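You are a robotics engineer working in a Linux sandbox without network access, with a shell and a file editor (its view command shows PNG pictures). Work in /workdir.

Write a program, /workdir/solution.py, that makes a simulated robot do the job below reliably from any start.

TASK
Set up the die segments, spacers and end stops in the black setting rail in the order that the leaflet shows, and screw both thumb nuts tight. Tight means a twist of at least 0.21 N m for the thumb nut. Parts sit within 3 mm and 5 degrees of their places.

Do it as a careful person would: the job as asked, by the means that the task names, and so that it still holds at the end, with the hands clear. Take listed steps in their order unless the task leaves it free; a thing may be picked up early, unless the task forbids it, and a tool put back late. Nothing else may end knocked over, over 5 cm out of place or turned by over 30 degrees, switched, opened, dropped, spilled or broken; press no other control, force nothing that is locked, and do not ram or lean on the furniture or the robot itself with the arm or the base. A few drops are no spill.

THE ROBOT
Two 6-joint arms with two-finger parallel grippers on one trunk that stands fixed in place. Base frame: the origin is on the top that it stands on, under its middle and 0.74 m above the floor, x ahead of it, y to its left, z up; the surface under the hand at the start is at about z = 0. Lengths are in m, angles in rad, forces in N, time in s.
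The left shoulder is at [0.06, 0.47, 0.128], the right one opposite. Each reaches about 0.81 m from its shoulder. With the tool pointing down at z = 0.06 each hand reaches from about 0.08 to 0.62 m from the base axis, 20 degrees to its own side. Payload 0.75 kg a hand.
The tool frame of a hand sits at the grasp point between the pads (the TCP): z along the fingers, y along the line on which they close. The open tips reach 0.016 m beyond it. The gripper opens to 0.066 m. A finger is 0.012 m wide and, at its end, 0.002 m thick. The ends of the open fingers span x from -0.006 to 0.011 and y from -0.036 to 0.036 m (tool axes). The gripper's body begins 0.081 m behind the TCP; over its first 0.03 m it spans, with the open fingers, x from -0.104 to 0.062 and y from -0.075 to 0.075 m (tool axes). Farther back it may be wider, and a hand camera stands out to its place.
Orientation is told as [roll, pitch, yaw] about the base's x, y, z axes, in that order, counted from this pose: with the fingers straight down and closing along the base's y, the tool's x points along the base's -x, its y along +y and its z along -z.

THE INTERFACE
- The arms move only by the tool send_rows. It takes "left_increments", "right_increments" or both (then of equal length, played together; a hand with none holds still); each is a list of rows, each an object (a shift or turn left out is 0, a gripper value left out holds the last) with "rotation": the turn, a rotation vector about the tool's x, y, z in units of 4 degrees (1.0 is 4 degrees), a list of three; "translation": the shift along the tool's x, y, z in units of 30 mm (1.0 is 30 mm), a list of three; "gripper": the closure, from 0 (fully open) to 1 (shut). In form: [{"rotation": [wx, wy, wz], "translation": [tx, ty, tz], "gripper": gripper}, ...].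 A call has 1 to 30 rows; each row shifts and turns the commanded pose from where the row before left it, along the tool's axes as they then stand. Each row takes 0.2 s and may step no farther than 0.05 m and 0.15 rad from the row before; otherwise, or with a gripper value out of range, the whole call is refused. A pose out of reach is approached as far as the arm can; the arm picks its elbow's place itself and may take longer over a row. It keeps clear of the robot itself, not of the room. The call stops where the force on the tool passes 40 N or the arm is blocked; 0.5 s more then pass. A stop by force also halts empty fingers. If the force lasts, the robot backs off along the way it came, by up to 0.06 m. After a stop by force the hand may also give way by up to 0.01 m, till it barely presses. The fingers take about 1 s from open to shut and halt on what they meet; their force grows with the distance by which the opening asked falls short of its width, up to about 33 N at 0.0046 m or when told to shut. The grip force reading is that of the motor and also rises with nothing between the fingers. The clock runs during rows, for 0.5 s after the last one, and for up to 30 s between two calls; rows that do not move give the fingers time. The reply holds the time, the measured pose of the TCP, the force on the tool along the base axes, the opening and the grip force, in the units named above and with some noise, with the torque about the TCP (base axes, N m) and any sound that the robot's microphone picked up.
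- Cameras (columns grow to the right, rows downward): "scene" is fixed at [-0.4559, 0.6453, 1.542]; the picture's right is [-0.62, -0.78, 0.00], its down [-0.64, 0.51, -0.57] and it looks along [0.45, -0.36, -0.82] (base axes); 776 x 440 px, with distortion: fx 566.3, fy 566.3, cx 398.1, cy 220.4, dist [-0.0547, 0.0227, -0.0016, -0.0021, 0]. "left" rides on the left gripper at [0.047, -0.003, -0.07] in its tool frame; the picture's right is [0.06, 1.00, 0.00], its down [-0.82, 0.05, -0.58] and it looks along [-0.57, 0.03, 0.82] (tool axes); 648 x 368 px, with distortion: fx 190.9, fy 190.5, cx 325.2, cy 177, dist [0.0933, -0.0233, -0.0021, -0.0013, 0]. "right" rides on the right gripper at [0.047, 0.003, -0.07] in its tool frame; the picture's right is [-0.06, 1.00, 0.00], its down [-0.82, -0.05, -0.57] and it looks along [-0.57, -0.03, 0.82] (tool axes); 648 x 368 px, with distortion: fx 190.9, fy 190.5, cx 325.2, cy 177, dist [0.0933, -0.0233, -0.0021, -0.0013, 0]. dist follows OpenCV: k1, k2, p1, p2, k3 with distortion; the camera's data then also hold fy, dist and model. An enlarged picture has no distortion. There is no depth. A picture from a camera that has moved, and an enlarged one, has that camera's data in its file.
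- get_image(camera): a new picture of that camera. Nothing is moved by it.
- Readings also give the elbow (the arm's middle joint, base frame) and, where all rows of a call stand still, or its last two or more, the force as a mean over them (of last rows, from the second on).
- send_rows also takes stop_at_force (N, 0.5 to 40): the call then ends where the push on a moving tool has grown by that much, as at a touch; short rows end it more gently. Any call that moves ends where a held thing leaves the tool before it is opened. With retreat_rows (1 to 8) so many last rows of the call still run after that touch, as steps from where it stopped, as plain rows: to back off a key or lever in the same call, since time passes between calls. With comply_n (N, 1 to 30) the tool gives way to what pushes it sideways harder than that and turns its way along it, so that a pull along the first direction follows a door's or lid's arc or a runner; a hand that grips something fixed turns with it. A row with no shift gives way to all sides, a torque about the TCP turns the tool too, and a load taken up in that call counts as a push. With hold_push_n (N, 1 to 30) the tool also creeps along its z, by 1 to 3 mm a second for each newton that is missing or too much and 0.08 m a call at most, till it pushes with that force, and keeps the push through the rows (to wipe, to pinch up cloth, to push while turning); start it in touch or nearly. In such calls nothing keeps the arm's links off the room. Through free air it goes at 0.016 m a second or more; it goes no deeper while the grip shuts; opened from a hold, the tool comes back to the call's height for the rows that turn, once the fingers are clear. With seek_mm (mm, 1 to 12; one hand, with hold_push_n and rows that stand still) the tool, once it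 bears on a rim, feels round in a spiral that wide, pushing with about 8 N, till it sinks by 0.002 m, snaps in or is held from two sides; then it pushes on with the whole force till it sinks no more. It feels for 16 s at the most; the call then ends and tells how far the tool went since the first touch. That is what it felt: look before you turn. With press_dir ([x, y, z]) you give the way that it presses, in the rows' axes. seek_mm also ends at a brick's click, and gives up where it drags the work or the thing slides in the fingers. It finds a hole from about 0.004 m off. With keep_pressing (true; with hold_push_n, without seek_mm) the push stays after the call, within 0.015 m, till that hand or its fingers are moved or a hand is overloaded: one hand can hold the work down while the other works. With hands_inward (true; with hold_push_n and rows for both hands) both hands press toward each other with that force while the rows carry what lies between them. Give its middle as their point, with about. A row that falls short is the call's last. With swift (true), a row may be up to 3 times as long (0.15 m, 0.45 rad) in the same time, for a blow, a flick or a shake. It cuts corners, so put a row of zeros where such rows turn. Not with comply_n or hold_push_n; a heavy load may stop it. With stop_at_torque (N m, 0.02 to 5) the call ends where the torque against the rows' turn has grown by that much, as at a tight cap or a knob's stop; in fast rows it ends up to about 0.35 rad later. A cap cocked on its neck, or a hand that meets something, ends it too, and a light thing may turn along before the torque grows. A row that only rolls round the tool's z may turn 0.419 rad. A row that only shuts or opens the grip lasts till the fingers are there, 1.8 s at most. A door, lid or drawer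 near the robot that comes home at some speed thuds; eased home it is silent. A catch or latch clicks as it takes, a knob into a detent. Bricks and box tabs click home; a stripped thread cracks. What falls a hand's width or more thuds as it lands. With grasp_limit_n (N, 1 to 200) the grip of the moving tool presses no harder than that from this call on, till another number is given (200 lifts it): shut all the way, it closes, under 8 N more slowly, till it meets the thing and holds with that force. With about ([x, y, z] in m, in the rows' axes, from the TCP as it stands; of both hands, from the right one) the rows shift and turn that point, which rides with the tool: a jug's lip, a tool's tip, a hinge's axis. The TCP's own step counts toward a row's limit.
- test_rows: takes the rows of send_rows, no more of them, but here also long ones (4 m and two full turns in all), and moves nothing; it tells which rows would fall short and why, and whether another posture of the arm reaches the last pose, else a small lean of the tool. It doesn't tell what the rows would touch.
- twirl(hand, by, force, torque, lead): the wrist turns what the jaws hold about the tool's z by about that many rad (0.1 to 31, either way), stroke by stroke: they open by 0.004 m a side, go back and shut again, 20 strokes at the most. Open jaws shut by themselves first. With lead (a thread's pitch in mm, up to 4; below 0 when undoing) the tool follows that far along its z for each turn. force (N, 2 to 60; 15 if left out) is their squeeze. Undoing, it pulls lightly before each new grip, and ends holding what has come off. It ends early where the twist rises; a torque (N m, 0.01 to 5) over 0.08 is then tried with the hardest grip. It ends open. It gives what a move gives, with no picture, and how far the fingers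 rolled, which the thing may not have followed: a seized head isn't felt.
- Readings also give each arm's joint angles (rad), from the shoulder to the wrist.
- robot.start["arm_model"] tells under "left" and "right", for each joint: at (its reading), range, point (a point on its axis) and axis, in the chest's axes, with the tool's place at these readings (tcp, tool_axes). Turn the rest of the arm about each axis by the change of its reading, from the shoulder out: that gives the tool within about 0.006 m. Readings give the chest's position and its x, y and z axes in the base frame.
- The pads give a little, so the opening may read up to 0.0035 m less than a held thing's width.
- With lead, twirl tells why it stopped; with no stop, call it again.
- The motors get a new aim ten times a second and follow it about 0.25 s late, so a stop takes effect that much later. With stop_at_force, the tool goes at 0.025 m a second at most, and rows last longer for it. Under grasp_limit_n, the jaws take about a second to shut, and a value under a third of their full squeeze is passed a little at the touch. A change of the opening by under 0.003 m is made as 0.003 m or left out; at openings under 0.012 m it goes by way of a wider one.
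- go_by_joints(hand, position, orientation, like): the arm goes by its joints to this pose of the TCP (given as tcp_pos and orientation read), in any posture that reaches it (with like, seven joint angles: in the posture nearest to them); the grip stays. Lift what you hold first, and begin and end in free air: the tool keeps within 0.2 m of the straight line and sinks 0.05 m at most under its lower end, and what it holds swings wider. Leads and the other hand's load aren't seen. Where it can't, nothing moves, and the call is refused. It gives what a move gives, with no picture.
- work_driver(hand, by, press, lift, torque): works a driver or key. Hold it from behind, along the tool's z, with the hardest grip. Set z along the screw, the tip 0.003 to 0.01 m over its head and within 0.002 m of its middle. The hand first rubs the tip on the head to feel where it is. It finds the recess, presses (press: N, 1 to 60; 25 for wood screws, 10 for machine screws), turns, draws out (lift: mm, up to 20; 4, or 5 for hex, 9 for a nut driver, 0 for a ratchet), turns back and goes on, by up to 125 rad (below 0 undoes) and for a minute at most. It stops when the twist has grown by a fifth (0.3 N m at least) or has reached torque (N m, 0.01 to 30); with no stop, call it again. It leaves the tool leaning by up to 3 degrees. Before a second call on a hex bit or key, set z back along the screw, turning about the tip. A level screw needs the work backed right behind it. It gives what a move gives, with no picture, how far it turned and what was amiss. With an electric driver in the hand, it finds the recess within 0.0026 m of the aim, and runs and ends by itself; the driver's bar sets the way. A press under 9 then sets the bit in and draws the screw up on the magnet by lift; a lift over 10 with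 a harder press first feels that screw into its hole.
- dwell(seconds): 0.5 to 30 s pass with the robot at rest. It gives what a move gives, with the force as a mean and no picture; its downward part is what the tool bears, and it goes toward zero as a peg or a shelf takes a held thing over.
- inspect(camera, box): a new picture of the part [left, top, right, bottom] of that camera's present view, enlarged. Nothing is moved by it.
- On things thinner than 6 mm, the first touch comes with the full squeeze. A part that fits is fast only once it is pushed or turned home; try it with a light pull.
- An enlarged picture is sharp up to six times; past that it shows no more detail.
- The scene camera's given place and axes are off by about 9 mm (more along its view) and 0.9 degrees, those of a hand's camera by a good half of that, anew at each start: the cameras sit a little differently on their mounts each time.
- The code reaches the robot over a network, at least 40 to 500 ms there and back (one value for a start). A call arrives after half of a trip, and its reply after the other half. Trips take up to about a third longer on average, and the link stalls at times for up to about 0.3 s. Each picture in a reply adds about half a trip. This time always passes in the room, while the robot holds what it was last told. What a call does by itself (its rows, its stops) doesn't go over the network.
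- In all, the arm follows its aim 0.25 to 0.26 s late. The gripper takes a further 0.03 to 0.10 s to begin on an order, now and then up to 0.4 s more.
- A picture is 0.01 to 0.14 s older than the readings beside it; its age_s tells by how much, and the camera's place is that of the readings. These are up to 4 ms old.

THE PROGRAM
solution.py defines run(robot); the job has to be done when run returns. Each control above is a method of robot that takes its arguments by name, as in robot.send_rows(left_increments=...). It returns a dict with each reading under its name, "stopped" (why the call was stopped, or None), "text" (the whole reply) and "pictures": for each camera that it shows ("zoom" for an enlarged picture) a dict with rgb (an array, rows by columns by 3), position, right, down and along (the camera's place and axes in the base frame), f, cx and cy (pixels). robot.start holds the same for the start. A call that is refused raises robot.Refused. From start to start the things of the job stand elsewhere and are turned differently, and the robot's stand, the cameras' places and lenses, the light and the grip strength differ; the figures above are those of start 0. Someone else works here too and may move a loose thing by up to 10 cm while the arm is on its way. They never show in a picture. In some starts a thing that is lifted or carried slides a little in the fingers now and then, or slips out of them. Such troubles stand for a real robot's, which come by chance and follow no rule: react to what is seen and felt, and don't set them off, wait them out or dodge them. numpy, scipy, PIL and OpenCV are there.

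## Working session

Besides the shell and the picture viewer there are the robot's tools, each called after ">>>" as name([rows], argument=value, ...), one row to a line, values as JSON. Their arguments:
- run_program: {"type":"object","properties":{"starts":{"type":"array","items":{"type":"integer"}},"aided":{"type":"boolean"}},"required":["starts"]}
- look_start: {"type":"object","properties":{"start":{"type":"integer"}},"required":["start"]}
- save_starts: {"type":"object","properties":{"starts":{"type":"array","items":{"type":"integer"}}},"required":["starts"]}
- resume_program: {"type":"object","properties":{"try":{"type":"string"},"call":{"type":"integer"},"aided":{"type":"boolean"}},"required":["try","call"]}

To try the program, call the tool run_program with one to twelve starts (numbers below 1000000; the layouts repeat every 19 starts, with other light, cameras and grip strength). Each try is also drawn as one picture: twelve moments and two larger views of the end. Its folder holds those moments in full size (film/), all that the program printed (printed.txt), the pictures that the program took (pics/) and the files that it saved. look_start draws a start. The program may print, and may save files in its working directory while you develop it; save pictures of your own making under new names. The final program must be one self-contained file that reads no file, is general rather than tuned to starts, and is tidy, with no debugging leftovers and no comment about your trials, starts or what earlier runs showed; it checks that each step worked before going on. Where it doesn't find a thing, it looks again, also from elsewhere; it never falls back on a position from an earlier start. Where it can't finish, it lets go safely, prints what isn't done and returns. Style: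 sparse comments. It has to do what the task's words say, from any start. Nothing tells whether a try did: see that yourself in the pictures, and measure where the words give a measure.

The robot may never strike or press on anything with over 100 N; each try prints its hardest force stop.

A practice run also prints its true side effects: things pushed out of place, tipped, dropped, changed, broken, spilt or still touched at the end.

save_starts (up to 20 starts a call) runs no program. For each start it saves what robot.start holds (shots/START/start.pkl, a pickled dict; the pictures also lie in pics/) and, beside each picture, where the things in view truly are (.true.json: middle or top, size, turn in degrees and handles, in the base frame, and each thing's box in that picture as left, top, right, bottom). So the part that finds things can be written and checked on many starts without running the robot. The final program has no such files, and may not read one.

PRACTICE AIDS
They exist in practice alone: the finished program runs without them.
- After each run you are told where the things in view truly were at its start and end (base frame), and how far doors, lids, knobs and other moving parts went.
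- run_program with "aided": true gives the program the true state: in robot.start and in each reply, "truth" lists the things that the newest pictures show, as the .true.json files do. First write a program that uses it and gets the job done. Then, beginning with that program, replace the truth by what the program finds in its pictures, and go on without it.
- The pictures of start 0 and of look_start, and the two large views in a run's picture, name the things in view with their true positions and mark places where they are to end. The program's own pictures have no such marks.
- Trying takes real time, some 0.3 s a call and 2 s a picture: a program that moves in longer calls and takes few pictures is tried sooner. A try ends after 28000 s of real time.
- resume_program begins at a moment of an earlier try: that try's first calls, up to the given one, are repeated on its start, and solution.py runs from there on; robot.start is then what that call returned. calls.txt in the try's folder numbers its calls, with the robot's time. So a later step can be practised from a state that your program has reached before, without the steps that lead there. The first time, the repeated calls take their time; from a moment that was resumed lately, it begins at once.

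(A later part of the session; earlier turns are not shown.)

>>> run_program(starts=[399,400,401,402,403,404,405,406])

```text
start 399: the program ran to its end; ended at 1015 s after 657 calls; force stops 0; side effects: none; picture: runs/047_start399/film.png
truly, at the start (base frame, m): end stop middle [0.318, 0.412, 0.047], turned -90.0 degrees; long yellow die segment middle [0.273, -0.101, 0.031], turned 38.0 degrees; short yellow die segment middle [0.317, 0.349, 0.044], turned -90.0 degrees; middle yellow die segment middle [0.265, 0.246, 0.031], turned 120.0 degrees; spacer block middle [0.264, 0.383, 0.022], turned -1.0 degrees; middle blue die segment middle [0.352, -0.242, 0.027], turned 26.0 degrees; long blue die segment middle [0.285, 0.074, 0.031], turned -58.0 degrees; short blue die segment middle [0.403, 0.371, 0.044], turned -90.0 degrees; spacer block middle [0.462, -0.305, 0.022], turned 9.0 degrees; short green die segment middle [0.317, -0.408, 0.044], turned -90.0 degrees; middle green die segment middle [0.205, -0.038, 0.031], turned 46.0 degrees; long green die segment middle [0.446, -0.114, 0.013], turned -112.0 degrees; end stop middle [0.318, -0.472, 0.047], turned -90.0 degrees; thumb nut middle [0.133, 0.124, 0.009], turned -127.0 degrees; thumb nut middle [0.514, -0.209, 0.009], turned -59.0 degrees; longest blue die segment middle [0.403, -0.337, 0.044], turned -90.0 degrees
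truly, at the end (base frame, m): end stop middle [0.36, 0.129, 0.047], turned -90.0 degrees; long yellow die segment middle [0.36, 0.091, 0.044], turned -90.0 degrees; short yellow die segment middle [0.36, 0.064, 0.044], turned -90.0 degrees; middle yellow die segment middle [0.36, 0.044, 0.044], turned 90.0 degrees; spacer block middle [0.36, 0.021, 0.035], turned -90.0 degrees; middle blue die segment middle [0.36, -0.002, 0.044], turned -90.0 degrees; long blue die segment middle [0.36, -0.035, 0.044], turned -90.0 degrees; short blue die segment middle [0.36, -0.063, 0.044], turned -90.0 degrees; spacer block middle [0.36, -0.08, 0.035], turned 90.0 degrees; short green die segment middle [0.36, -0.098, 0.044], turned -90.0 degrees; middle green die segment middle [0.36, -0.119, 0.044], turned -90.0 degrees; long green die segment middle [0.36, -0.151, 0.044], turned 90.0 degrees; end stop middle [0.36, -0.191, 0.047], turned 90.0 degrees; thumb nut middle [0.36, 0.13, 0.083], turned 153.0 degrees; thumb nut middle [0.36, -0.19, 0.083], turned 2.0 degrees; longest green die segment middle [0.403, -0.46, 0.044], turned -90.0 degrees
The thumb nut holds a twist of 0.42 N m.
The thumb nut holds a twist of 0.44 N m.
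All parts are in their places and both thumb nuts are tight.

start 400: the program ran to its end; ended at 1376 s after 743 calls; force stops 0; side effects: none; picture: runs/047_start400/film.png
truly, at the start (base frame, m): end stop middle [0.267, 0.412, 0.047], turned -90.0 degrees; long yellow die segment middle [0.211, 0.398, 0.031], turned 29.0 degrees; short yellow die segment middle [0.267, 0.349, 0.044], turned -90.0 degrees; middle yellow die segment middle [0.265, 0.496, 0.031], turned 149.0 degrees; spacer block middle [0.222, 0.236, 0.022], turned 170.0 degrees; middle blue die segment middle [0.186, 0.003, 0.031], turned -140.0 degrees; long blue die segment middle [0.166, 0.294, 0.031], turned 131.0 degrees; short blue die segment middle [0.352, 0.371, 0.044], turned -90.0 degrees; spacer block middle [0.197, -0.24, 0.022], turned 53.0 degrees; short green die segment middle [0.268, -0.408, 0.044], turned -90.0 degrees; middle green die segment middle [0.191, -0.422, 0.031], turned -85.0 degrees; long green die segment middle [0.391, -0.194, 0.031], turned -168.0 degrees; end stop middle [0.268, -0.472, 0.047], turned -90.0 degrees; thumb nut middle [0.169, -0.129, 0.009], turned -138.0 degrees; thumb nut middle [0.253, -0.029, 0.009], turned 178.0 degrees; leaflet middle [0.533, -0.034, 0.133], turned -92.0 degrees
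truly, at the end (base frame, m): end stop middle [0.31, 0.13, 0.047], turned 90.0 degrees; long yellow die segment middle [0.31, 0.091, 0.044], turned -90.0 degrees; short yellow die segment middle [0.31, 0.063, 0.044], turned -90.0 degrees; middle yellow die segment middle [0.31, 0.043, 0.044], turned -90.0 degrees; spacer block middle [0.31, 0.021, 0.035], turned 90.0 degrees; middle blue die segment middle [0.31, -0.002, 0.044], turned 89.0 degrees; long blue die segment middle [0.31, -0.035, 0.044], turned 90.0 degrees; short blue die segment middle [0.31, -0.063, 0.044], turned 90.0 degrees; spacer block middle [0.31, -0.081, 0.035], turned 90.0 degrees; short green die segment middle [0.31, -0.098, 0.044], turned -90.0 degrees; middle green die segment middle [0.31, -0.118, 0.044], turned -90.0 degrees; long green die segment middle [0.31, -0.151, 0.044], turned 90.0 degrees; end stop middle [0.31, -0.19, 0.047], turned -90.0 degrees; thumb nut middle [0.31, -0.19, 0.083], turned 168.0 degrees; thumb nut middle [0.31, 0.13, 0.083], turned 121.0 degrees; longest green die segment middle [0.353, -0.46, 0.044], turned -90.0 degrees
The thumb nut holds a twist of 0.42 N m.
The thumb nut holds a twist of 0.39 N m.
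All parts are in their places and both thumb nuts are tight.

start 401: the program ran to its end; ended at 1103 s after 670 calls; force stops 0; side effects: none; picture: runs/047_start401/film.png
truly, at the start (base frame, m): end stop middle [0.317, 0.412, 0.047], turned -90.0 degrees; long yellow die segment middle [0.26, -0.081, 0.031], turned 30.0 degrees; short yellow die segment middle [0.317, 0.349, 0.044], turned -90.0 degrees; middle yellow die segment middle [0.438, 0.485, 0.031], turned -32.0 degrees; spacer block middle [0.21, 0.362, 0.022], turned 103.0 degrees; middle blue die segment middle [0.272, -0.03, 0.031], turned 28.0 degrees; long blue die segment middle [0.233, 0.414, 0.031], turned -36.0 degrees; short blue die segment middle [0.402, 0.371, 0.044], turned -90.0 degrees; spacer block middle [0.455, -0.336, 0.022], turned 92.0 degrees; short green die segment middle [0.318, -0.408, 0.044], turned -90.0 degrees; middle green die segment middle [0.325, -0.55, 0.031], turned 13.0 degrees; long green die segment middle [0.239, -0.53, 0.031], turned 141.0 degrees; end stop middle [0.318, -0.472, 0.047], turned -90.0 degrees; thumb nut middle [0.441, 0.029, 0.009], turned 63.0 degrees; thumb nut middle [0.109, -0.009, 0.009], turned -179.0 degrees; longest yellow die segment middle [0.402, 0.302, 0.044], turned -90.0 degrees
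truly, at the end (base frame, m): end stop middle [0.36, 0.13, 0.047], turned -90.0 degrees; long yellow die segment middle [0.36, 0.092, 0.044], turned 90.0 degrees; short yellow die segment middle [0.36, 0.063, 0.044], turned -90.0 degrees; middle yellow die segment middle [0.36, 0.043, 0.044], turned -90.0 degrees; spacer block middle [0.36, 0.02, 0.035], turned -90.0 degrees; middle blue die segment middle [0.36, -0.003, 0.044], turned -90.0 degrees; long blue die segment middle [0.36, -0.035, 0.044], turned 90.0 degrees; short blue die segment middle [0.36, -0.063, 0.044], turned -90.0 degrees; spacer block middle [0.36, -0.08, 0.035], turned 90.0 degrees; short green die segment middle [0.36, -0.098, 0.044], turned -90.0 degrees; middle green die segment middle [0.36, -0.118, 0.044], turned 90.0 degrees; long green die segment middle [0.36, -0.151, 0.044], turned 90.0 degrees; end stop middle [0.36, -0.19, 0.047], turned -90.0 degrees; thumb nut middle [0.36, 0.13, 0.083], turned -15.0 degrees; thumb nut middle [0.36, -0.19, 0.083], turned -130.0 degrees; longest green die segment middle [0.403, -0.46, 0.044], turned -90.0 degrees
The thumb nut holds a twist of 0.40 N m.
The thumb nut holds a twist of 0.38 N m.
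All parts are in their places and both thumb nuts are tight.

start 402: the program ran to its end; ended at 1136 s after 694 calls; force stops 0; side effects: none; picture: runs/047_start402/film.png
truly, at the start (base frame, m): end stop middle [0.317, 0.412, 0.047], turned -90.0 degrees; long yellow die segment middle [0.463, -0.059, 0.031], turned -14.0 degrees; short yellow die segment middle [0.317, 0.349, 0.044], turned -90.0 degrees; middle yellow die segment middle [0.274, 0.457, 0.031], turned 38.0 degrees; spacer block middle [0.26, 0.337, 0.022], turned 152.0 degrees; middle blue die segment middle [0.217, -0.204, 0.031], turned 37.0 degrees; long blue die segment middle [0.472, 0.048, 0.031], turned 94.0 degrees; short blue die segment middle [0.402, 0.371, 0.044], turned -90.0 degrees; spacer block middle [0.19, -0.337, 0.022], turned 78.0 degrees; short green die segment middle [0.318, -0.408, 0.044], turned -90.0 degrees; middle green die segment middle [0.237, -0.347, 0.031], turned 73.0 degrees; long green die segment middle [0.188, -0.281, 0.031], turned 131.0 degrees; end stop middle [0.318, -0.472, 0.047], turned -90.0 degrees; thumb nut middle [0.5, 0.27, 0.009], turned -153.0 degrees; thumb nut middle [0.223, 0.143, 0.009], turned -1.0 degrees; longest blue die segment middle [0.403, -0.337, 0.044], turned -90.0 degrees
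truly, at the end (base frame, m): end stop middle [0.36, 0.13, 0.047], turned -90.0 degrees; long yellow die segment middle [0.36, 0.092, 0.044], turned 90.0 degrees; short yellow die segment middle [0.36, 0.063, 0.044], turned -90.0 degrees; middle yellow die segment middle [0.36, 0.043, 0.044], turned -90.0 degrees; spacer block middle [0.36, 0.021, 0.035], turned 90.0 degrees; middle blue die segment middle [0.36, -0.002, 0.044], turned -90.0 degrees; long blue die segment middle [0.36, -0.035, 0.044], turned 90.0 degrees; short blue die segment middle [0.36, -0.062, 0.044], turned -90.0 degrees; spacer block middle [0.36, -0.08, 0.035], turned -90.0 degrees; short green die segment middle [0.36, -0.097, 0.044], turned 90.0 degrees; middle green die segment middle [0.36, -0.118, 0.044], turned -90.0 degrees; long green die segment middle [0.36, -0.151, 0.044], turned -90.0 degrees; end stop middle [0.36, -0.19, 0.047], turned 90.0 degrees; thumb nut middle [0.36, 0.13, 0.083], turned 63.0 degrees; thumb nut middle [0.36, -0.19, 0.083], turned 17.0 degrees; longest green die segment middle [0.403, -0.46, 0.044], turned -90.0 degrees
The thumb nut holds a twist of 0.42 N m.
The thumb nut holds a twist of 0.44 N m.
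All parts are in their places and both thumb nuts are tight.

start 403: the program ran to its end; ended at 1485 s after 778 calls; force stops 0; side effects: none; picture: runs/047_start403/film.png
truly, at the start (base frame, m): end stop middle [0.317, 0.412, 0.047], turned -90.0 degrees; long yellow die segment middle [0.41, 0.519, 0.031], turned 28.0 degrees; short yellow die segment middle [0.317, 0.349, 0.044], turned -90.0 degrees; middle yellow die segment middle [0.238, 0.409, 0.031], turned 94.0 degrees; spacer block middle [0.207, 0.173, 0.022], turned 128.0 degrees; middle blue die segment middle [0.413, 0.021, 0.031], turned -82.0 degrees; long blue die segment middle [0.467, 0.488, 0.031], turned 79.0 degrees; short blue die segment middle [0.402, 0.371, 0.044], turned -90.0 degrees; spacer block middle [0.36, -0.349, 0.026], turned 90.0 degrees; short green die segment middle [0.318, -0.408, 0.044], turned -90.0 degrees; middle green die segment middle [0.435, -0.168, 0.031], turned -166.0 degrees; long green die segment middle [0.237, -0.217, 0.031], turned 21.0 degrees; end stop middle [0.318, -0.472, 0.047], turned -90.0 degrees; thumb nut middle [0.29, -0.051, 0.009], turned 55.0 degrees; thumb nut middle [0.51, -0.399, 0.009], turned 13.0 degrees; longest yellow die segment middle [0.402, 0.302, 0.044], turned -90.0 degrees
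truly, at the end (base frame, m): end stop middle [0.36, 0.13, 0.047], turned -90.0 degrees; long yellow die segment middle [0.36, 0.092, 0.044], turned -90.0 degrees; short yellow die segment middle [0.36, 0.064, 0.044], turned -90.0 degrees; middle yellow die segment middle [0.36, 0.044, 0.044], turned 90.0 degrees; spacer block middle [0.36, 0.022, 0.035], turned 90.0 degrees; middle blue die segment middle [0.36, -0.001, 0.044], turned -90.0 degrees; long blue die segment middle [0.36, -0.035, 0.044], turned -90.0 degrees; short blue die segment middle [0.36, -0.063, 0.044], turned 90.0 degrees; spacer block middle [0.36, -0.08, 0.035], turned 90.0 degrees; short green die segment middle [0.36, -0.098, 0.044], turned -90.0 degrees; middle green die segment middle [0.36, -0.118, 0.044], turned 90.0 degrees; long green die segment middle [0.36, -0.151, 0.044], turned -90.0 degrees; end stop middle [0.36, -0.189, 0.047], turned 90.0 degrees; thumb nut middle [0.36, 0.13, 0.083], turned 4.0 degrees; thumb nut middle [0.36, -0.19, 0.083], turned 56.0 degrees; longest green die segment middle [0.403, -0.46, 0.044], turned -90.0 degrees
The thumb nut holds a twist of 0.41 N m.
Looking again: the fingers missed the spacer
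Looking again: the spacer is not where it was
The thumb nut holds a twist of 0.43 N m.
All parts are in their places and both thumb nuts are tight.

start 404: the program ran to its end; ended at 1218 s after 730 calls; force stops 0; side effects: none; picture: runs/047_start404/film.png
truly, at the start (base frame, m): end stop middle [0.317, 0.412, 0.047], turned -90.0 degrees; long yellow die segment middle [0.177, -0.002, 0.031], turned 145.0 degrees; short yellow die segment middle [0.317, 0.349, 0.044], turned -90.0 degrees; middle yellow die segment middle [0.228, 0.348, 0.031], turned 12.0 degrees; spacer block middle [0.27, 0.315, 0.022], turned 167.0 degrees; middle blue die segment middle [0.438, -0.062, 0.031], turned -95.0 degrees; long blue die segment middle [0.176, 0.113, 0.031], turned -133.0 degrees; short blue die segment middle [0.402, 0.371, 0.044], turned -90.0 degrees; spacer block middle [0.245, -0.372, 0.022], turned -30.0 degrees; short green die segment middle [0.318, -0.408, 0.044], turned -90.0 degrees; middle green die segment middle [0.266, -0.277, 0.031], turned 130.0 degrees; long green die segment middle [0.453, 0.009, 0.031], turned 29.0 degrees; end stop middle [0.318, -0.472, 0.047], turned -90.0 degrees; thumb nut middle [0.3, -0.08, 0.009], turned 75.0 degrees; thumb nut middle [0.276, -0.149, 0.009], turned 146.0 degrees; longest yellow die segment middle [0.402, 0.302, 0.044], turned -90.0 degrees
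truly, at the end (base frame, m): end stop middle [0.359, 0.13, 0.047], turned -90.0 degrees; long yellow die segment middle [0.36, 0.092, 0.044], turned 90.0 degrees; short yellow die segment middle [0.36, 0.065, 0.044], turned 90.0 degrees; middle yellow die segment middle [0.36, 0.045, 0.044], turned -90.0 degrees; spacer block middle [0.36, 0.022, 0.035], turned -90.0 degrees; middle blue die segment middle [0.36, 0.0, 0.044], turned -90.0 degrees; long blue die segment middle [0.36, -0.036, 0.044], turned -89.0 degrees; short blue die segment middle [0.36, -0.063, 0.044], turned -89.0 degrees; spacer block middle [0.36, -0.081, 0.035], turned 91.0 degrees; short green die segment middle [0.36, -0.099, 0.044], turned -90.0 degrees; middle green die segment middle [0.36, -0.119, 0.044], turned 90.0 degrees; long green die segment middle [0.36, -0.152, 0.044], turned 90.0 degrees; end stop middle [0.361, -0.19, 0.047], turned -90.0 degrees; thumb nut middle [0.36, 0.13, 0.083], turned 95.0 degrees; thumb nut middle [0.36, -0.19, 0.083], turned 100.0 degrees; longest green die segment middle [0.403, -0.46, 0.044], turned -90.0 degrees
The thumb nut holds a twist of 0.44 N m.
The thumb nut holds a twist of 0.40 N m.
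All parts are in their places and both thumb nuts are tight.

start 405: the program ran to its end; ended at 1053 s after 667 calls; force stops 0; side effects: none; picture: runs/047_start405/film.png
truly, at the start (base frame, m): end stop middle [0.317, 0.512, 0.047], turned -90.0 degrees; long yellow die segment middle [0.266, 0.001, 0.031], turned -26.0 degrees; short yellow die segment middle [0.317, 0.449, 0.044], turned -90.0 degrees; middle yellow die segment middle [0.279, 0.105, 0.031], turned 35.0 degrees; spacer block middle [0.321, 0.215, 0.022], turned -89.0 degrees; middle blue die segment middle [0.437, -0.09, 0.031], turned 134.0 degrees; long blue die segment middle [0.473, 0.314, 0.031], turned -56.0 degrees; short blue die segment middle [0.402, 0.471, 0.044], turned -90.0 degrees; spacer block middle [0.474, 0.015, 0.022], turned -33.0 degrees; short green die segment middle [0.318, -0.308, 0.044], turned -90.0 degrees; middle green die segment middle [0.198, -0.103, 0.031], turned 22.0 degrees; long green die segment middle [0.257, -0.332, 0.031], turned 149.0 degrees; end stop middle [0.318, -0.372, 0.047], turned -90.0 degrees; thumb nut middle [0.196, 0.115, 0.009], turned -92.0 degrees; thumb nut middle [0.434, 0.116, 0.009], turned -101.0 degrees; longest blue die segment middle [0.403, -0.237, 0.044], turned -90.0 degrees
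truly, at the end (base frame, m): spacer block middle [0.36, 0.021, 0.035], turned -90.0 degrees; middle blue die segment middle [0.36, 0.099, 0.044], turned 90.0 degrees; long blue die segment middle [0.36, 0.067, 0.044], turned -90.0 degrees; short blue die segment middle [0.36, 0.039, 0.044], turned -90.0 degrees; short green die segment middle [0.36, 0.002, 0.044], turned 90.0 degrees; middle green die segment middle [0.36, -0.018, 0.044], turned 89.0 degrees; long green die segment middle [0.36, -0.051, 0.044], turned 90.0 degrees; end stop middle [0.36, -0.089, 0.047], turned -90.0 degrees; thumb nut middle [0.36, -0.09, 0.083], turned -78.0 degrees; longest yellow die segment middle [0.402, 0.402, 0.044], turned -90.0 degrees; middle pen tube middle [0.3, -0.805, 0.039], turned -99.0 degrees; longest green die segment middle [0.403, -0.36, 0.044], turned -90.0 degrees; tall letter pocket middle [0.431, -0.9, 0.047], turned -83.0 degrees; clip well middle [0.3, -0.925, 0.016], turned -82.0 degrees; longest blue die segment middle [0.403, -0.237, 0.044], turned -90.0 degrees
The thumb nut holds a twist of 0.42 N m.
The thumb nut holds a twist of 0.40 N m.
All parts are in their places and both thumb nuts are tight.

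start 406: the program ran to its end; ended at 936 s after 623 calls; force stops 0; side effects: none; picture: runs/047_start406/film.png
truly, at the start (base frame, m): end stop middle [0.317, 0.412, 0.047], turned -90.0 degrees; long yellow die segment middle [0.173, 0.169, 0.031], turned -94.0 degrees; short yellow die segment middle [0.317, 0.349, 0.044], turned -90.0 degrees; middle yellow die segment middle [0.28, 0.477, 0.031], turned -81.0 degrees; spacer block middle [0.476, 0.408, 0.022], turned 40.0 degrees; middle blue die segment middle [0.194, -0.108, 0.031], turned -177.0 degrees; long blue die segment middle [0.472, 0.028, 0.031], turned -179.0 degrees; short blue die segment middle [0.402, 0.371, 0.044], turned -90.0 degrees; spacer block middle [0.276, -0.232, 0.022], turned 97.0 degrees; short green die segment middle [0.318, -0.408, 0.044], turned -90.0 degrees; middle green die segment middle [0.195, -0.16, 0.031], turned 104.0 degrees; long green die segment middle [0.477, -0.107, 0.031], turned -51.0 degrees; end stop middle [0.318, -0.472, 0.047], turned -90.0 degrees; thumb nut middle [0.472, -0.041, 0.009], turned 33.0 degrees; thumb nut middle [0.285, 0.008, 0.009], turned -27.0 degrees; longest yellow die segment middle [0.402, 0.302, 0.044], turned -90.0 degrees
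truly, at the end (base frame, m): end stop middle [0.36, 0.13, 0.047], turned -90.0 degrees; long yellow die segment middle [0.36, 0.092, 0.044], turned -90.0 degrees; short yellow die segment middle [0.36, 0.064, 0.044], turned -90.0 degrees; middle yellow die segment middle [0.36, 0.044, 0.044], turned 90.0 degrees; spacer block middle [0.36, 0.021, 0.035], turned 90.0 degrees; middle blue die segment middle [0.36, -0.001, 0.044], turned 90.0 degrees; long blue die segment middle [0.36, -0.034, 0.044], turned 90.0 degrees; short blue die segment middle [0.36, -0.062, 0.044], turned 90.0 degrees; spacer block middle [0.36, -0.08, 0.035], turned 90.0 degrees; short green die segment middle [0.36, -0.098, 0.044], turned 90.0 degrees; middle green die segment middle [0.36, -0.118, 0.044], turned -90.0 degrees; long green die segment middle [0.36, -0.151, 0.044], turned 90.0 degrees; end stop middle [0.36, -0.19, 0.047], turned 90.0 degrees; thumb nut middle [0.36, -0.19, 0.083], turned -135.0 degrees; thumb nut middle [0.36, 0.13, 0.083], turned -76.0 degrees; longest green die segment middle [0.403, -0.46, 0.044], turned -90.0 degrees
The thumb nut holds a twist of 0.44 N m.
The thumb nut holds a twist of 0.42 N m.
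All parts are in their places and both thumb nuts are tight.
```

```bash
cd /workdir; cmp solution.py w/final_047.py && echo same; ls runs/047_start405/film | tr '\n' ' '; ls runs/047_start405/pics | tail -18 | tr '\n' ' '
```

```text
same
00_0s.png 01_38s.png 02_72s.png 03_144s.png 04_183s.png 05_256s.png 06_323s.png 07_446s.png 08_561s.png 09_770s.png 10_903s.png 11_1053s.png 703_zoom.json 703_zoom.png 707_left.json 707_left.png 708_zoom.json 708_zoom.png 710_left.json 710_left.png 711_zoom.json 711_zoom.png 713_left.json 713_left.png 714_zoom.json 714_zoom.png 716_left.json 716_left.png 717_zoom.json 717_zoom.png 
```

View /workdir/runs/047_start405/film.png

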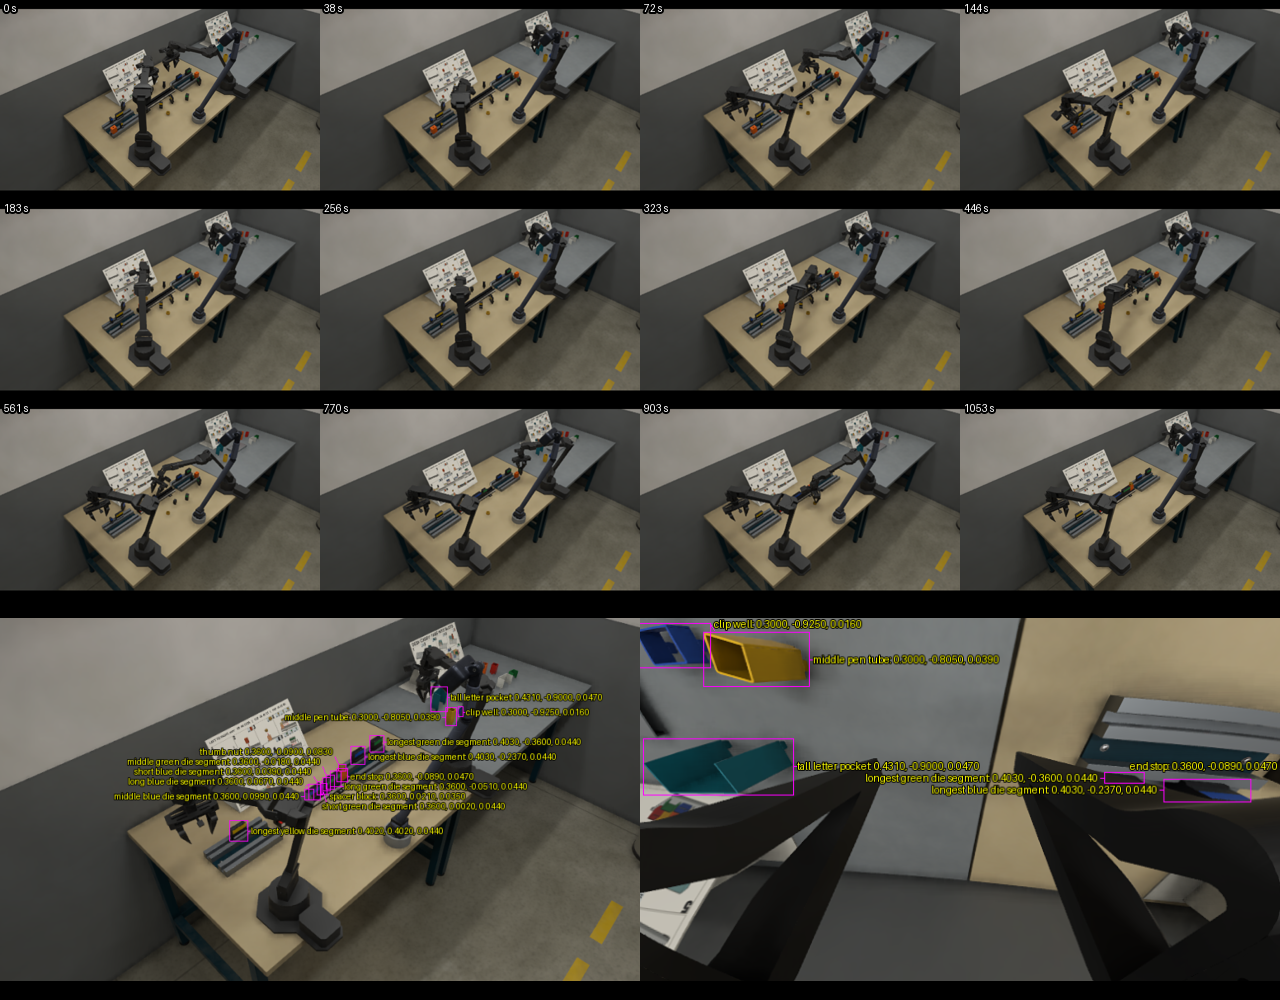

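```bash
cd /workdir; python3 -c "
import cv2,numpy as np
ims=[]
for n in (708,711,714,717):
    im=cv2.imread(f'runs/047_start405/pics/{n}_zoom.png'); im=cv2.resize(im,(600,560)); ims.append((255*(im/255.)**.7).astype(np.uint8)[::-1,::-1])
cv2.imwrite('w/g.png',np.vstack([np.hstack(ims[:2]),np.hstack(ims[2:])]))"
```

```text
(no output)
```

View /workdir/w/g.png

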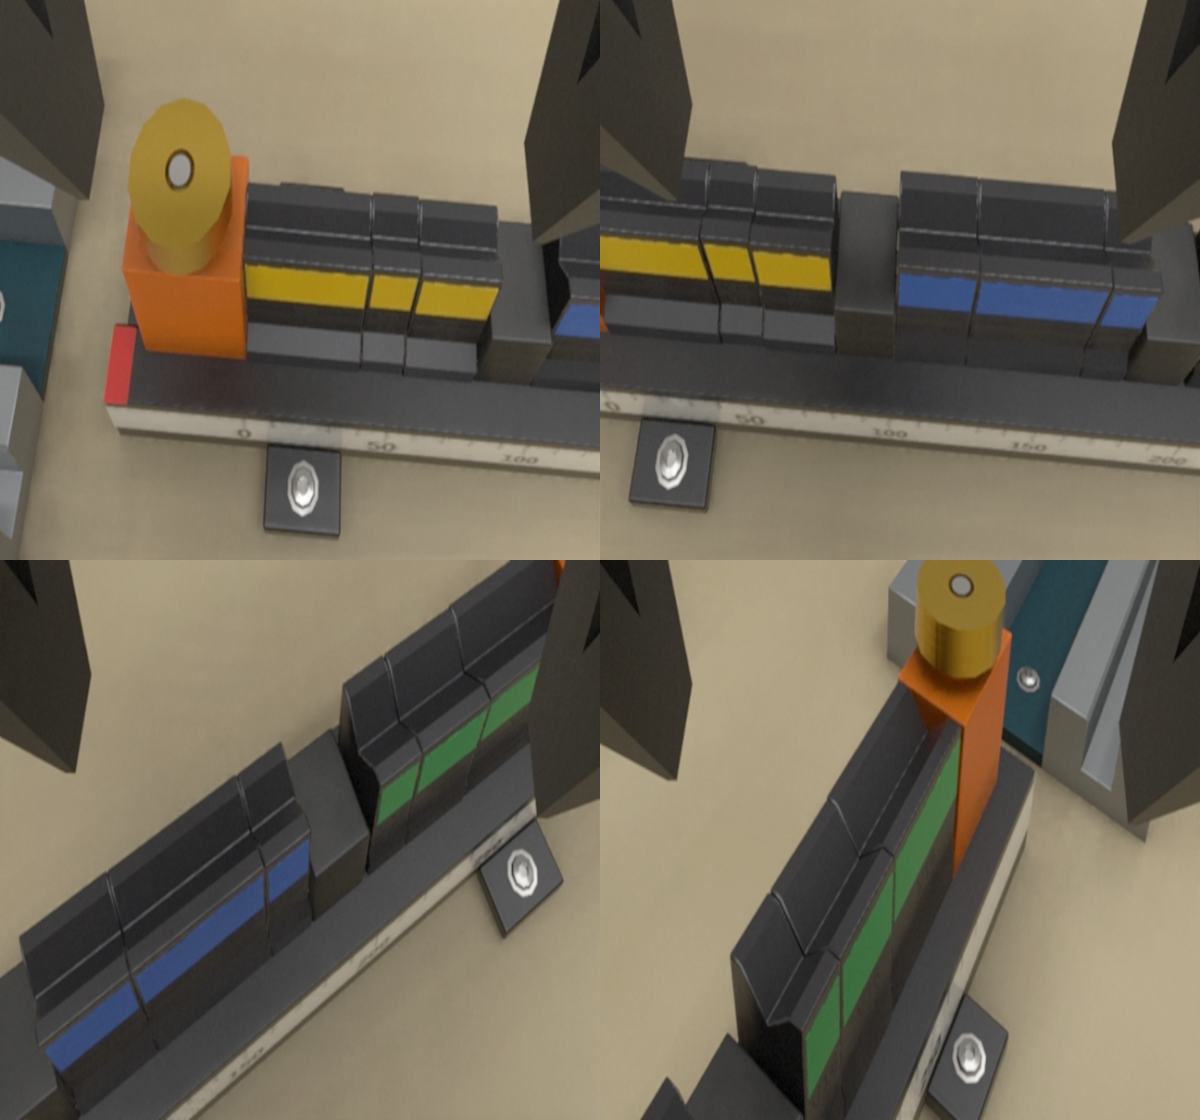

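>>> run_program(starts=[407,408,409,410,411,412,413,414])

```text
start 407: the program ran to its end; ended at 855 s after 600 calls; force stops 0; side effects: none; picture: runs/048_start407/film.png
truly, at the start (base frame, m): end stop middle [0.317, 0.412, 0.047], turned -90.0 degrees; long yellow die segment middle [0.26, -0.085, 0.031], turned -109.0 degrees; short yellow die segment middle [0.317, 0.349, 0.044], turned -90.0 degrees; middle yellow die segment middle [0.314, 0.495, 0.031], turned 139.0 degrees; spacer block middle [0.356, 0.295, 0.028], turned 3.0 degrees; middle blue die segment middle [0.241, -0.284, 0.031], turned -6.0 degrees; long blue die segment middle [0.252, 0.286, 0.031], turned 12.0 degrees; short blue die segment middle [0.402, 0.371, 0.044], turned -90.0 degrees; spacer block middle [0.235, -0.215, 0.022], turned 151.0 degrees; short green die segment middle [0.318, -0.408, 0.044], turned -90.0 degrees; long green die segment middle [0.471, -0.038, 0.031], turned -147.0 degrees; end stop middle [0.318, -0.472, 0.047], turned -90.0 degrees; thumb nut middle [0.118, 0.111, 0.009], turned -54.0 degrees; thumb nut middle [0.201, -0.359, 0.009], turned 28.0 degrees; longest yellow die segment middle [0.402, 0.302, 0.044], turned -90.0 degrees; leaflet middle [0.614, -0.066, 0.133], turned -90.0 degrees
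truly, at the end (base frame, m): end stop middle [0.36, 0.129, 0.047], turned -90.0 degrees; long yellow die segment middle [0.36, 0.091, 0.044], turned 90.0 degrees; short yellow die segment middle [0.36, 0.064, 0.044], turned -90.0 degrees; middle yellow die segment middle [0.36, 0.044, 0.044], turned 90.0 degrees; spacer block middle [0.36, 0.021, 0.035], turned 90.0 degrees; middle blue die segment middle [0.36, -0.001, 0.044], turned -90.0 degrees; long blue die segment middle [0.36, -0.034, 0.044], turned 90.0 degrees; short blue die segment middle [0.36, -0.061, 0.044], turned -90.0 degrees; spacer block middle [0.36, -0.079, 0.035], turned -90.0 degrees; short green die segment middle [0.36, -0.097, 0.044], turned -90.0 degrees; middle green die segment middle [0.36, -0.117, 0.044], turned -90.0 degrees; long green die segment middle [0.36, -0.151, 0.044], turned -90.0 degrees; end stop middle [0.36, -0.19, 0.047], turned 90.0 degrees; thumb nut middle [0.36, 0.13, 0.083], turned -102.0 degrees; thumb nut middle [0.36, -0.19, 0.083], turned 4.0 degrees; longest green die segment middle [0.403, -0.46, 0.044], turned -90.0 degrees
The thumb nut holds a twist of 0.40 N m.
The thumb nut holds a twist of 0.40 N m.
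All parts are in their places and both thumb nuts are tight.

start 408: the program ran to its end; ended at 998 s after 605 calls; force stops 0; side effects: none; picture: runs/048_start408/film.png
truly, at the start (base frame, m): end stop middle [0.318, 0.412, 0.047], turned -90.0 degrees; long yellow die segment middle [0.233, 0.391, 0.031], turned -91.0 degrees; short yellow die segment middle [0.317, 0.349, 0.044], turned -90.0 degrees; middle yellow die segment middle [0.489, 0.172, 0.031], turned -8.0 degrees; spacer block middle [0.4, 0.121, 0.022], turned -95.0 degrees; middle blue die segment middle [0.251, -0.317, 0.031], turned -147.0 degrees; long blue die segment middle [0.455, 0.502, 0.031], turned 80.0 degrees; short blue die segment middle [0.402, 0.371, 0.044], turned -90.0 degrees; spacer block middle [0.446, -0.365, 0.022], turned -155.0 degrees; short green die segment middle [0.317, -0.408, 0.044], turned -90.0 degrees; middle green die segment middle [0.446, -0.262, 0.031], turned -12.0 degrees; long green die segment middle [0.427, -0.185, 0.031], turned -162.0 degrees; end stop middle [0.318, -0.472, 0.047], turned -90.0 degrees; thumb nut middle [0.187, -0.061, 0.009], turned 177.0 degrees; thumb nut middle [0.119, -0.29, 0.009], turned 102.0 degrees; longest yellow die segment middle [0.402, 0.302, 0.044], turned -90.0 degrees
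truly, at the end (base frame, m): end stop middle [0.36, 0.13, 0.047], turned -90.0 degrees; long yellow die segment middle [0.36, 0.092, 0.044], turned -90.0 degrees; short yellow die segment middle [0.36, 0.065, 0.044], turned 90.0 degrees; middle yellow die segment middle [0.36, 0.045, 0.044], turned -90.0 degrees; spacer block middle [0.36, 0.022, 0.035], turned 90.0 degrees; middle blue die segment middle [0.36, -0.001, 0.044], turned -90.0 degrees; long blue die segment middle [0.36, -0.034, 0.044], turned -90.0 degrees; short blue die segment middle [0.36, -0.063, 0.044], turned -90.0 degrees; spacer block middle [0.36, -0.081, 0.035], turned -90.0 degrees; short green die segment middle [0.36, -0.098, 0.044], turned 89.0 degrees; middle green die segment middle [0.36, -0.119, 0.044], turned -90.0 degrees; long green die segment middle [0.36, -0.151, 0.044], turned -90.0 degrees; end stop middle [0.36, -0.19, 0.047], turned 90.0 degrees; thumb nut middle [0.36, 0.13, 0.083], turned -131.0 degrees; thumb nut middle [0.36, -0.19, 0.083], turned 139.0 degrees; longest green die segment middle [0.403, -0.46, 0.044], turned -90.0 degrees
The thumb nut holds a twist of 0.42 N m.
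The thumb nut holds a twist of 0.40 N m.
All parts are in their places and both thumb nuts are tight.

start 409: the program ran to its end; ended at 1142 s after 660 calls; force stops 0; side effects: none; picture: runs/048_start409/film.png
truly, at the start (base frame, m): end stop middle [0.268, 0.462, 0.047], turned -90.0 degrees; long yellow die segment middle [0.265, 0.168, 0.031], turned 180.0 degrees; short yellow die segment middle [0.267, 0.399, 0.044], turned -90.0 degrees; middle yellow die segment middle [0.156, 0.256, 0.031], turned -14.0 degrees; spacer block middle [0.302, 0.52, 0.022], turned 48.0 degrees; middle blue die segment middle [0.116, -0.139, 0.031], turned 31.0 degrees; long blue die segment middle [0.377, -0.015, 0.031], turned 10.0 degrees; short blue die segment middle [0.353, 0.421, 0.044], turned -90.0 degrees; spacer block middle [0.137, -0.214, 0.022], turned 49.0 degrees; short green die segment middle [0.267, -0.358, 0.044], turned -90.0 degrees; middle green die segment middle [0.168, -0.152, 0.031], turned 27.0 degrees; long green die segment middle [0.413, -0.078, 0.013], turned -95.0 degrees; end stop middle [0.268, -0.422, 0.047], turned -90.0 degrees; thumb nut middle [0.171, 0.098, 0.009], turned -23.0 degrees; thumb nut middle [0.377, 0.173, 0.009], turned 16.0 degrees; longest blue die segment middle [0.353, -0.287, 0.044], turned -90.0 degrees
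truly, at the end (base frame, m): end stop middle [0.31, 0.18, 0.047], turned -90.0 degrees; long yellow die segment middle [0.31, 0.142, 0.044], turned -90.0 degrees; short yellow die segment middle [0.31, 0.114, 0.044], turned 90.0 degrees; middle yellow die segment middle [0.31, 0.094, 0.044], turned -90.0 degrees; spacer block middle [0.31, 0.072, 0.035], turned -90.0 degrees; middle blue die segment middle [0.31, 0.049, 0.044], turned 90.0 degrees; long blue die segment middle [0.31, 0.017, 0.044], turned 90.0 degrees; short blue die segment middle [0.31, -0.013, 0.044], turned -90.0 degrees; spacer block middle [0.31, -0.031, 0.035], turned 90.0 degrees; short green die segment middle [0.31, -0.049, 0.044], turned -90.0 degrees; middle green die segment middle [0.31, -0.069, 0.044], turned 90.0 degrees; long green die segment middle [0.31, -0.102, 0.044], turned 90.0 degrees; end stop middle [0.31, -0.14, 0.047], turned -90.0 degrees; thumb nut middle [0.31, -0.14, 0.083], turned -132.0 degrees; thumb nut middle [0.31, 0.18, 0.083], turned 48.0 degrees; longest green die segment middle [0.353, -0.41, 0.044], turned -90.0 degrees
The thumb nut holds a twist of 0.46 N m.
The thumb nut holds a twist of 0.42 N m.
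All parts are in their places and both thumb nuts are tight.

start 410: the program ran to its end; ended at 991 s after 660 calls; force stops 1, the hardest at 40 N; side effects: none; picture: runs/048_start410/film.png
truly, at the start (base frame, m): end stop middle [0.317, 0.412, 0.047], turned -90.0 degrees; long yellow die segment middle [0.419, 0.061, 0.031], turned 71.0 degrees; short yellow die segment middle [0.317, 0.349, 0.044], turned -90.0 degrees; middle yellow die segment middle [0.501, 0.43, 0.031], turned 150.0 degrees; spacer block middle [0.288, 0.173, 0.022], turned 101.0 degrees; middle blue die segment middle [0.476, -0.314, 0.031], turned -78.0 degrees; long blue die segment middle [0.452, -0.042, 0.031], turned 2.0 degrees; short blue die segment middle [0.402, 0.371, 0.044], turned -90.0 degrees; spacer block middle [0.454, -0.448, 0.022], turned 38.0 degrees; short green die segment middle [0.318, -0.408, 0.044], turned -90.0 degrees; middle green die segment middle [0.267, -0.507, 0.031], turned 1.0 degrees; long green die segment middle [0.241, -0.226, 0.031], turned 101.0 degrees; end stop middle [0.318, -0.472, 0.047], turned -90.0 degrees; thumb nut middle [0.215, -0.11, 0.009], turned 134.0 degrees; thumb nut middle [0.283, -0.06, 0.009], turned 118.0 degrees; longest blue die segment middle [0.403, -0.337, 0.044], turned -90.0 degrees
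truly, at the end (base frame, m): end stop middle [0.36, 0.129, 0.047], turned -90.0 degrees; long yellow die segment middle [0.36, 0.091, 0.044], turned 90.0 degrees; short yellow die segment middle [0.36, 0.063, 0.044], turned -90.0 degrees; middle yellow die segment middle [0.36, 0.043, 0.044], turned 90.0 degrees; spacer block middle [0.36, 0.021, 0.035], turned 90.0 degrees; middle blue die segment middle [0.36, -0.002, 0.044], turned 90.0 degrees; long blue die segment middle [0.36, -0.034, 0.044], turned 90.0 degrees; short blue die segment middle [0.36, -0.062, 0.044], turned -90.0 degrees; spacer block middle [0.36, -0.079, 0.035], turned -90.0 degrees; short green die segment middle [0.36, -0.098, 0.044], turned -90.0 degrees; middle green die segment middle [0.36, -0.118, 0.044], turned 90.0 degrees; long green die segment middle [0.36, -0.151, 0.044], turned -90.0 degrees; end stop middle [0.36, -0.19, 0.047], turned 90.0 degrees; thumb nut middle [0.36, -0.19, 0.083], turned 141.0 degrees; thumb nut middle [0.36, 0.13, 0.083], turned 161.0 degrees; longest green die segment middle [0.403, -0.46, 0.044], turned -90.0 degrees
The thumb nut holds a twist of 0.41 N m.
Looking again: the right arm: stopped in row 6 (right hand): the force on the tool passed its limit at 40 N (the readings are from after the stop); the commanded pose is now the measured one
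The thumb nut holds a twist of 0.39 N m.
All parts are in their places and both thumb nuts are tight.

start 411: the program ran to its end; ended at 1202 s after 790 calls; force stops 0; side effects: none; picture: runs/048_start411/film.png
truly, at the start (base frame, m): end stop middle [0.318, 0.412, 0.047], turned -90.0 degrees; long yellow die segment middle [0.379, 0.508, 0.031], turned 148.0 degrees; short yellow die segment middle [0.317, 0.349, 0.044], turned -90.0 degrees; middle yellow die segment middle [0.272, -0.025, 0.031], turned -137.0 degrees; spacer block middle [0.237, 0.36, 0.022], turned -120.0 degrees; middle blue die segment middle [0.429, -0.063, 0.031], turned 93.0 degrees; long blue die segment middle [0.263, 0.089, 0.012], turned 90.0 degrees; short blue die segment middle [0.403, 0.371, 0.044], turned -90.0 degrees; spacer block middle [0.263, -0.172, 0.01], turned 73.0 degrees; short green die segment middle [0.317, -0.408, 0.044], turned -90.0 degrees; middle green die segment middle [0.267, -0.226, 0.031], turned 45.0 degrees; long green die segment middle [0.183, -0.014, 0.031], turned 127.0 degrees; end stop middle [0.318, -0.472, 0.047], turned -90.0 degrees; thumb nut middle [0.192, -0.139, 0.009], turned -111.0 degrees; thumb nut middle [0.261, -0.127, 0.009], turned -24.0 degrees; longest blue die segment middle [0.403, -0.337, 0.044], turned -90.0 degrees
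truly, at the end (base frame, m): end stop middle [0.36, 0.129, 0.047], turned -90.0 degrees; long yellow die segment middle [0.36, 0.091, 0.044], turned 90.0 degrees; short yellow die segment middle [0.36, 0.064, 0.044], turned -90.0 degrees; middle yellow die segment middle [0.36, 0.044, 0.044], turned -90.0 degrees; spacer block middle [0.36, 0.021, 0.035], turned 90.0 degrees; middle blue die segment middle [0.36, -0.002, 0.044], turned 90.0 degrees; long blue die segment middle [0.36, -0.034, 0.044], turned 90.0 degrees; short blue die segment middle [0.36, -0.062, 0.044], turned -89.0 degrees; spacer block middle [0.36, -0.079, 0.035], turned -89.0 degrees; short green die segment middle [0.36, -0.098, 0.044], turned -90.0 degrees; middle green die segment middle [0.36, -0.118, 0.044], turned -90.0 degrees; long green die segment middle [0.36, -0.15, 0.044], turned -90.0 degrees; end stop middle [0.36, -0.19, 0.047], turned 90.0 degrees; thumb nut middle [0.36, -0.19, 0.083], turned -98.0 degrees; thumb nut middle [0.36, 0.13, 0.083], turned -131.0 degrees; longest green die segment middle [0.403, -0.46, 0.044], turned -90.0 degrees
Looking again: the thumb nut is not where it was
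The thumb nut holds a twist of 0.43 N m.
The thumb nut holds a twist of 0.43 N m.
All parts are in their places and both thumb nuts are tight.

start 412: the program ran to its end; ended at 1061 s after 635 calls; force stops 0; side effects: none; picture: runs/048_start412/film.png
truly, at the start (base frame, m): end stop middle [0.317, 0.512, 0.047], turned -90.0 degrees; long yellow die segment middle [0.224, 0.136, 0.031], turned 59.0 degrees; short yellow die segment middle [0.317, 0.449, 0.044], turned -90.0 degrees; middle yellow die segment middle [0.317, 0.153, 0.031], turned -3.0 degrees; spacer block middle [0.224, 0.337, 0.022], turned -91.0 degrees; middle blue die segment middle [0.496, -0.171, 0.031], turned -46.0 degrees; long blue die segment middle [0.263, 0.27, 0.031], turned 119.0 degrees; short blue die segment middle [0.402, 0.471, 0.044], turned -90.0 degrees; spacer block middle [0.278, -0.083, 0.022], turned 119.0 degrees; short green die segment middle [0.318, -0.308, 0.044], turned -90.0 degrees; middle green die segment middle [0.267, -0.264, 0.031], turned 28.0 degrees; long green die segment middle [0.21, -0.303, 0.031], turned 167.0 degrees; end stop middle [0.318, -0.372, 0.047], turned -90.0 degrees; thumb nut middle [0.461, 0.142, 0.009], turned -12.0 degrees; thumb nut middle [0.432, -0.046, 0.009], turned -63.0 degrees; longest yellow die segment middle [0.402, 0.402, 0.044], turned -90.0 degrees
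truly, at the end (base frame, m): end stop middle [0.36, 0.23, 0.047], turned 90.0 degrees; long yellow die segment middle [0.36, 0.191, 0.044], turned 90.0 degrees; short yellow die segment middle [0.36, 0.163, 0.044], turned -90.0 degrees; middle yellow die segment middle [0.36, 0.143, 0.044], turned -90.0 degrees; spacer block middle [0.36, 0.12, 0.035], turned -90.0 degrees; middle blue die segment middle [0.36, 0.098, 0.044], turned 90.0 degrees; long blue die segment middle [0.36, 0.065, 0.044], turned 90.0 degrees; short blue die segment middle [0.36, 0.038, 0.044], turned -90.0 degrees; spacer block middle [0.36, 0.02, 0.035], turned 90.0 degrees; short green die segment middle [0.36, 0.003, 0.044], turned -90.0 degrees; middle green die segment middle [0.36, -0.018, 0.044], turned 90.0 degrees; long green die segment middle [0.36, -0.051, 0.044], turned 90.0 degrees; end stop middle [0.36, -0.09, 0.047], turned -90.0 degrees; thumb nut middle [0.36, 0.23, 0.083], turned -60.0 degrees; thumb nut middle [0.36, -0.09, 0.083], turned -140.0 degrees; longest yellow die segment middle [0.402, 0.402, 0.044], turned -90.0 degrees
The thumb nut holds a twist of 0.42 N m.
Looking again: the left arm: stopped in row 5 (left hand): the held thing left the tool; the commanded pose is now the measured one
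The thumb nut holds a twist of 0.38 N m.
All parts are in their places and both thumb nuts are tight.

start 413: the program ran to its end; ended at 975 s after 692 calls; force stops 0; side effects: none; picture: runs/048_start413/film.png
truly, at the start (base frame, m): end stop middle [0.268, 0.462, 0.047], turned -90.0 degrees; long yellow die segment middle [0.422, 0.04, 0.031], turned -178.0 degrees; short yellow die segment middle [0.267, 0.399, 0.044], turned -90.0 degrees; middle yellow die segment middle [0.423, 0.327, 0.031], turned -90.0 degrees; spacer block middle [0.165, 0.359, 0.022], turned -87.0 degrees; middle blue die segment middle [0.177, -0.123, 0.031], turned 159.0 degrees; long blue die segment middle [0.401, 0.163, 0.031], turned -16.0 degrees; short blue die segment middle [0.353, 0.421, 0.044], turned -90.0 degrees; spacer block middle [0.365, -0.174, 0.01], turned -123.0 degrees; short green die segment middle [0.267, -0.358, 0.044], turned -90.0 degrees; middle green die segment middle [0.163, -0.071, 0.031], turned -30.0 degrees; long green die segment middle [0.136, 0.06, 0.031], turned -15.0 degrees; end stop middle [0.268, -0.422, 0.047], turned -90.0 degrees; thumb nut middle [0.181, 0.158, 0.009], turned 127.0 degrees; thumb nut middle [0.239, -0.039, 0.009], turned -58.0 degrees; longest blue die segment middle [0.353, -0.287, 0.044], turned -90.0 degrees
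truly, at the end (base frame, m): end stop middle [0.31, 0.179, 0.047], turned -90.0 degrees; long yellow die segment middle [0.31, 0.141, 0.044], turned -90.0 degrees; short yellow die segment middle [0.31, 0.113, 0.044], turned -90.0 degrees; middle yellow die segment middle [0.31, 0.093, 0.044], turned -90.0 degrees; spacer block middle [0.31, 0.071, 0.035], turned -90.0 degrees; middle blue die segment middle [0.31, 0.047, 0.044], turned 90.0 degrees; long blue die segment middle [0.31, 0.015, 0.044], turned -90.0 degrees; short blue die segment middle [0.31, -0.013, 0.044], turned -90.0 degrees; spacer block middle [0.31, -0.03, 0.035], turned -90.0 degrees; short green die segment middle [0.31, -0.048, 0.044], turned 90.0 degrees; middle green die segment middle [0.31, -0.068, 0.044], turned 90.0 degrees; long green die segment middle [0.31, -0.101, 0.044], turned -90.0 degrees; end stop middle [0.31, -0.14, 0.047], turned -90.0 degrees; thumb nut middle [0.31, 0.18, 0.083], turned 106.0 degrees; thumb nut middle [0.31, -0.14, 0.083], turned -16.0 degrees; longest green die segment middle [0.353, -0.41, 0.044], turned -90.0 degrees
The thumb nut holds a twist of 0.40 N m.
The thumb nut holds a twist of 0.39 N m.
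All parts are in their places and both thumb nuts are tight.

start 414: the program ran to its end; ended at 1038 s after 666 calls; force stops 0; side effects: none; picture: runs/048_start414/film.png
truly, at the start (base frame, m): end stop middle [0.318, 0.412, 0.047], turned -90.0 degrees; long yellow die segment middle [0.211, 0.332, 0.031], turned 144.0 degrees; short yellow die segment middle [0.317, 0.349, 0.044], turned -90.0 degrees; middle yellow die segment middle [0.261, 0.413, 0.031], turned 156.0 degrees; spacer block middle [0.359, 0.316, 0.028], turned -133.0 degrees; middle blue die segment middle [0.324, -0.559, 0.031], turned 82.0 degrees; long blue die segment middle [0.262, 0.09, 0.031], turned -78.0 degrees; short blue die segment middle [0.402, 0.371, 0.044], turned -90.0 degrees; spacer block middle [0.362, -0.412, 0.028], turned 150.0 degrees; short green die segment middle [0.317, -0.408, 0.044], turned -90.0 degrees; middle green die segment middle [0.455, -0.436, 0.031], turned 82.0 degrees; long green die segment middle [0.265, -0.147, 0.031], turned -154.0 degrees; end stop middle [0.318, -0.472, 0.047], turned -90.0 degrees; thumb nut middle [0.437, -0.039, 0.009], turned -151.0 degrees; thumb nut middle [0.099, -0.106, 0.009], turned 145.0 degrees; longest yellow die segment middle [0.402, 0.302, 0.044], turned -90.0 degrees
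truly, at the end (base frame, m): end stop middle [0.36, 0.129, 0.047], turned -90.0 degrees; long yellow die segment middle [0.36, 0.091, 0.044], turned 90.0 degrees; short yellow die segment middle [0.36, 0.064, 0.044], turned -90.0 degrees; middle yellow die segment middle [0.36, 0.044, 0.044], turned 90.0 degrees; spacer block middle [0.36, 0.021, 0.035], turned 90.0 degrees; middle blue die segment middle [0.36, -0.001, 0.044], turned -90.0 degrees; long blue die segment middle [0.36, -0.034, 0.044], turned -90.0 degrees; short blue die segment middle [0.36, -0.062, 0.044], turned -90.0 degrees; spacer block middle [0.36, -0.08, 0.035], turned -90.0 degrees; short green die segment middle [0.36, -0.098, 0.044], turned -90.0 degrees; middle green die segment middle [0.36, -0.118, 0.044], turned 90.0 degrees; long green die segment middle [0.36, -0.15, 0.044], turned 90.0 degrees; end stop middle [0.36, -0.19, 0.047], turned 90.0 degrees; thumb nut middle [0.36, 0.13, 0.083], turned 3.0 degrees; thumb nut middle [0.36, -0.19, 0.083], turned 156.0 degrees; longest green die segment middle [0.403, -0.46, 0.044], turned -90.0 degrees
Looking again: the right arm: stopped in row 7 (right hand): the held thing left the tool; the commanded pose is now the measured one
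The thumb nut holds a twist of 0.39 N m.
The thumb nut holds a twist of 0.42 N m.
All parts are in their places and both thumb nuts are tight.
```

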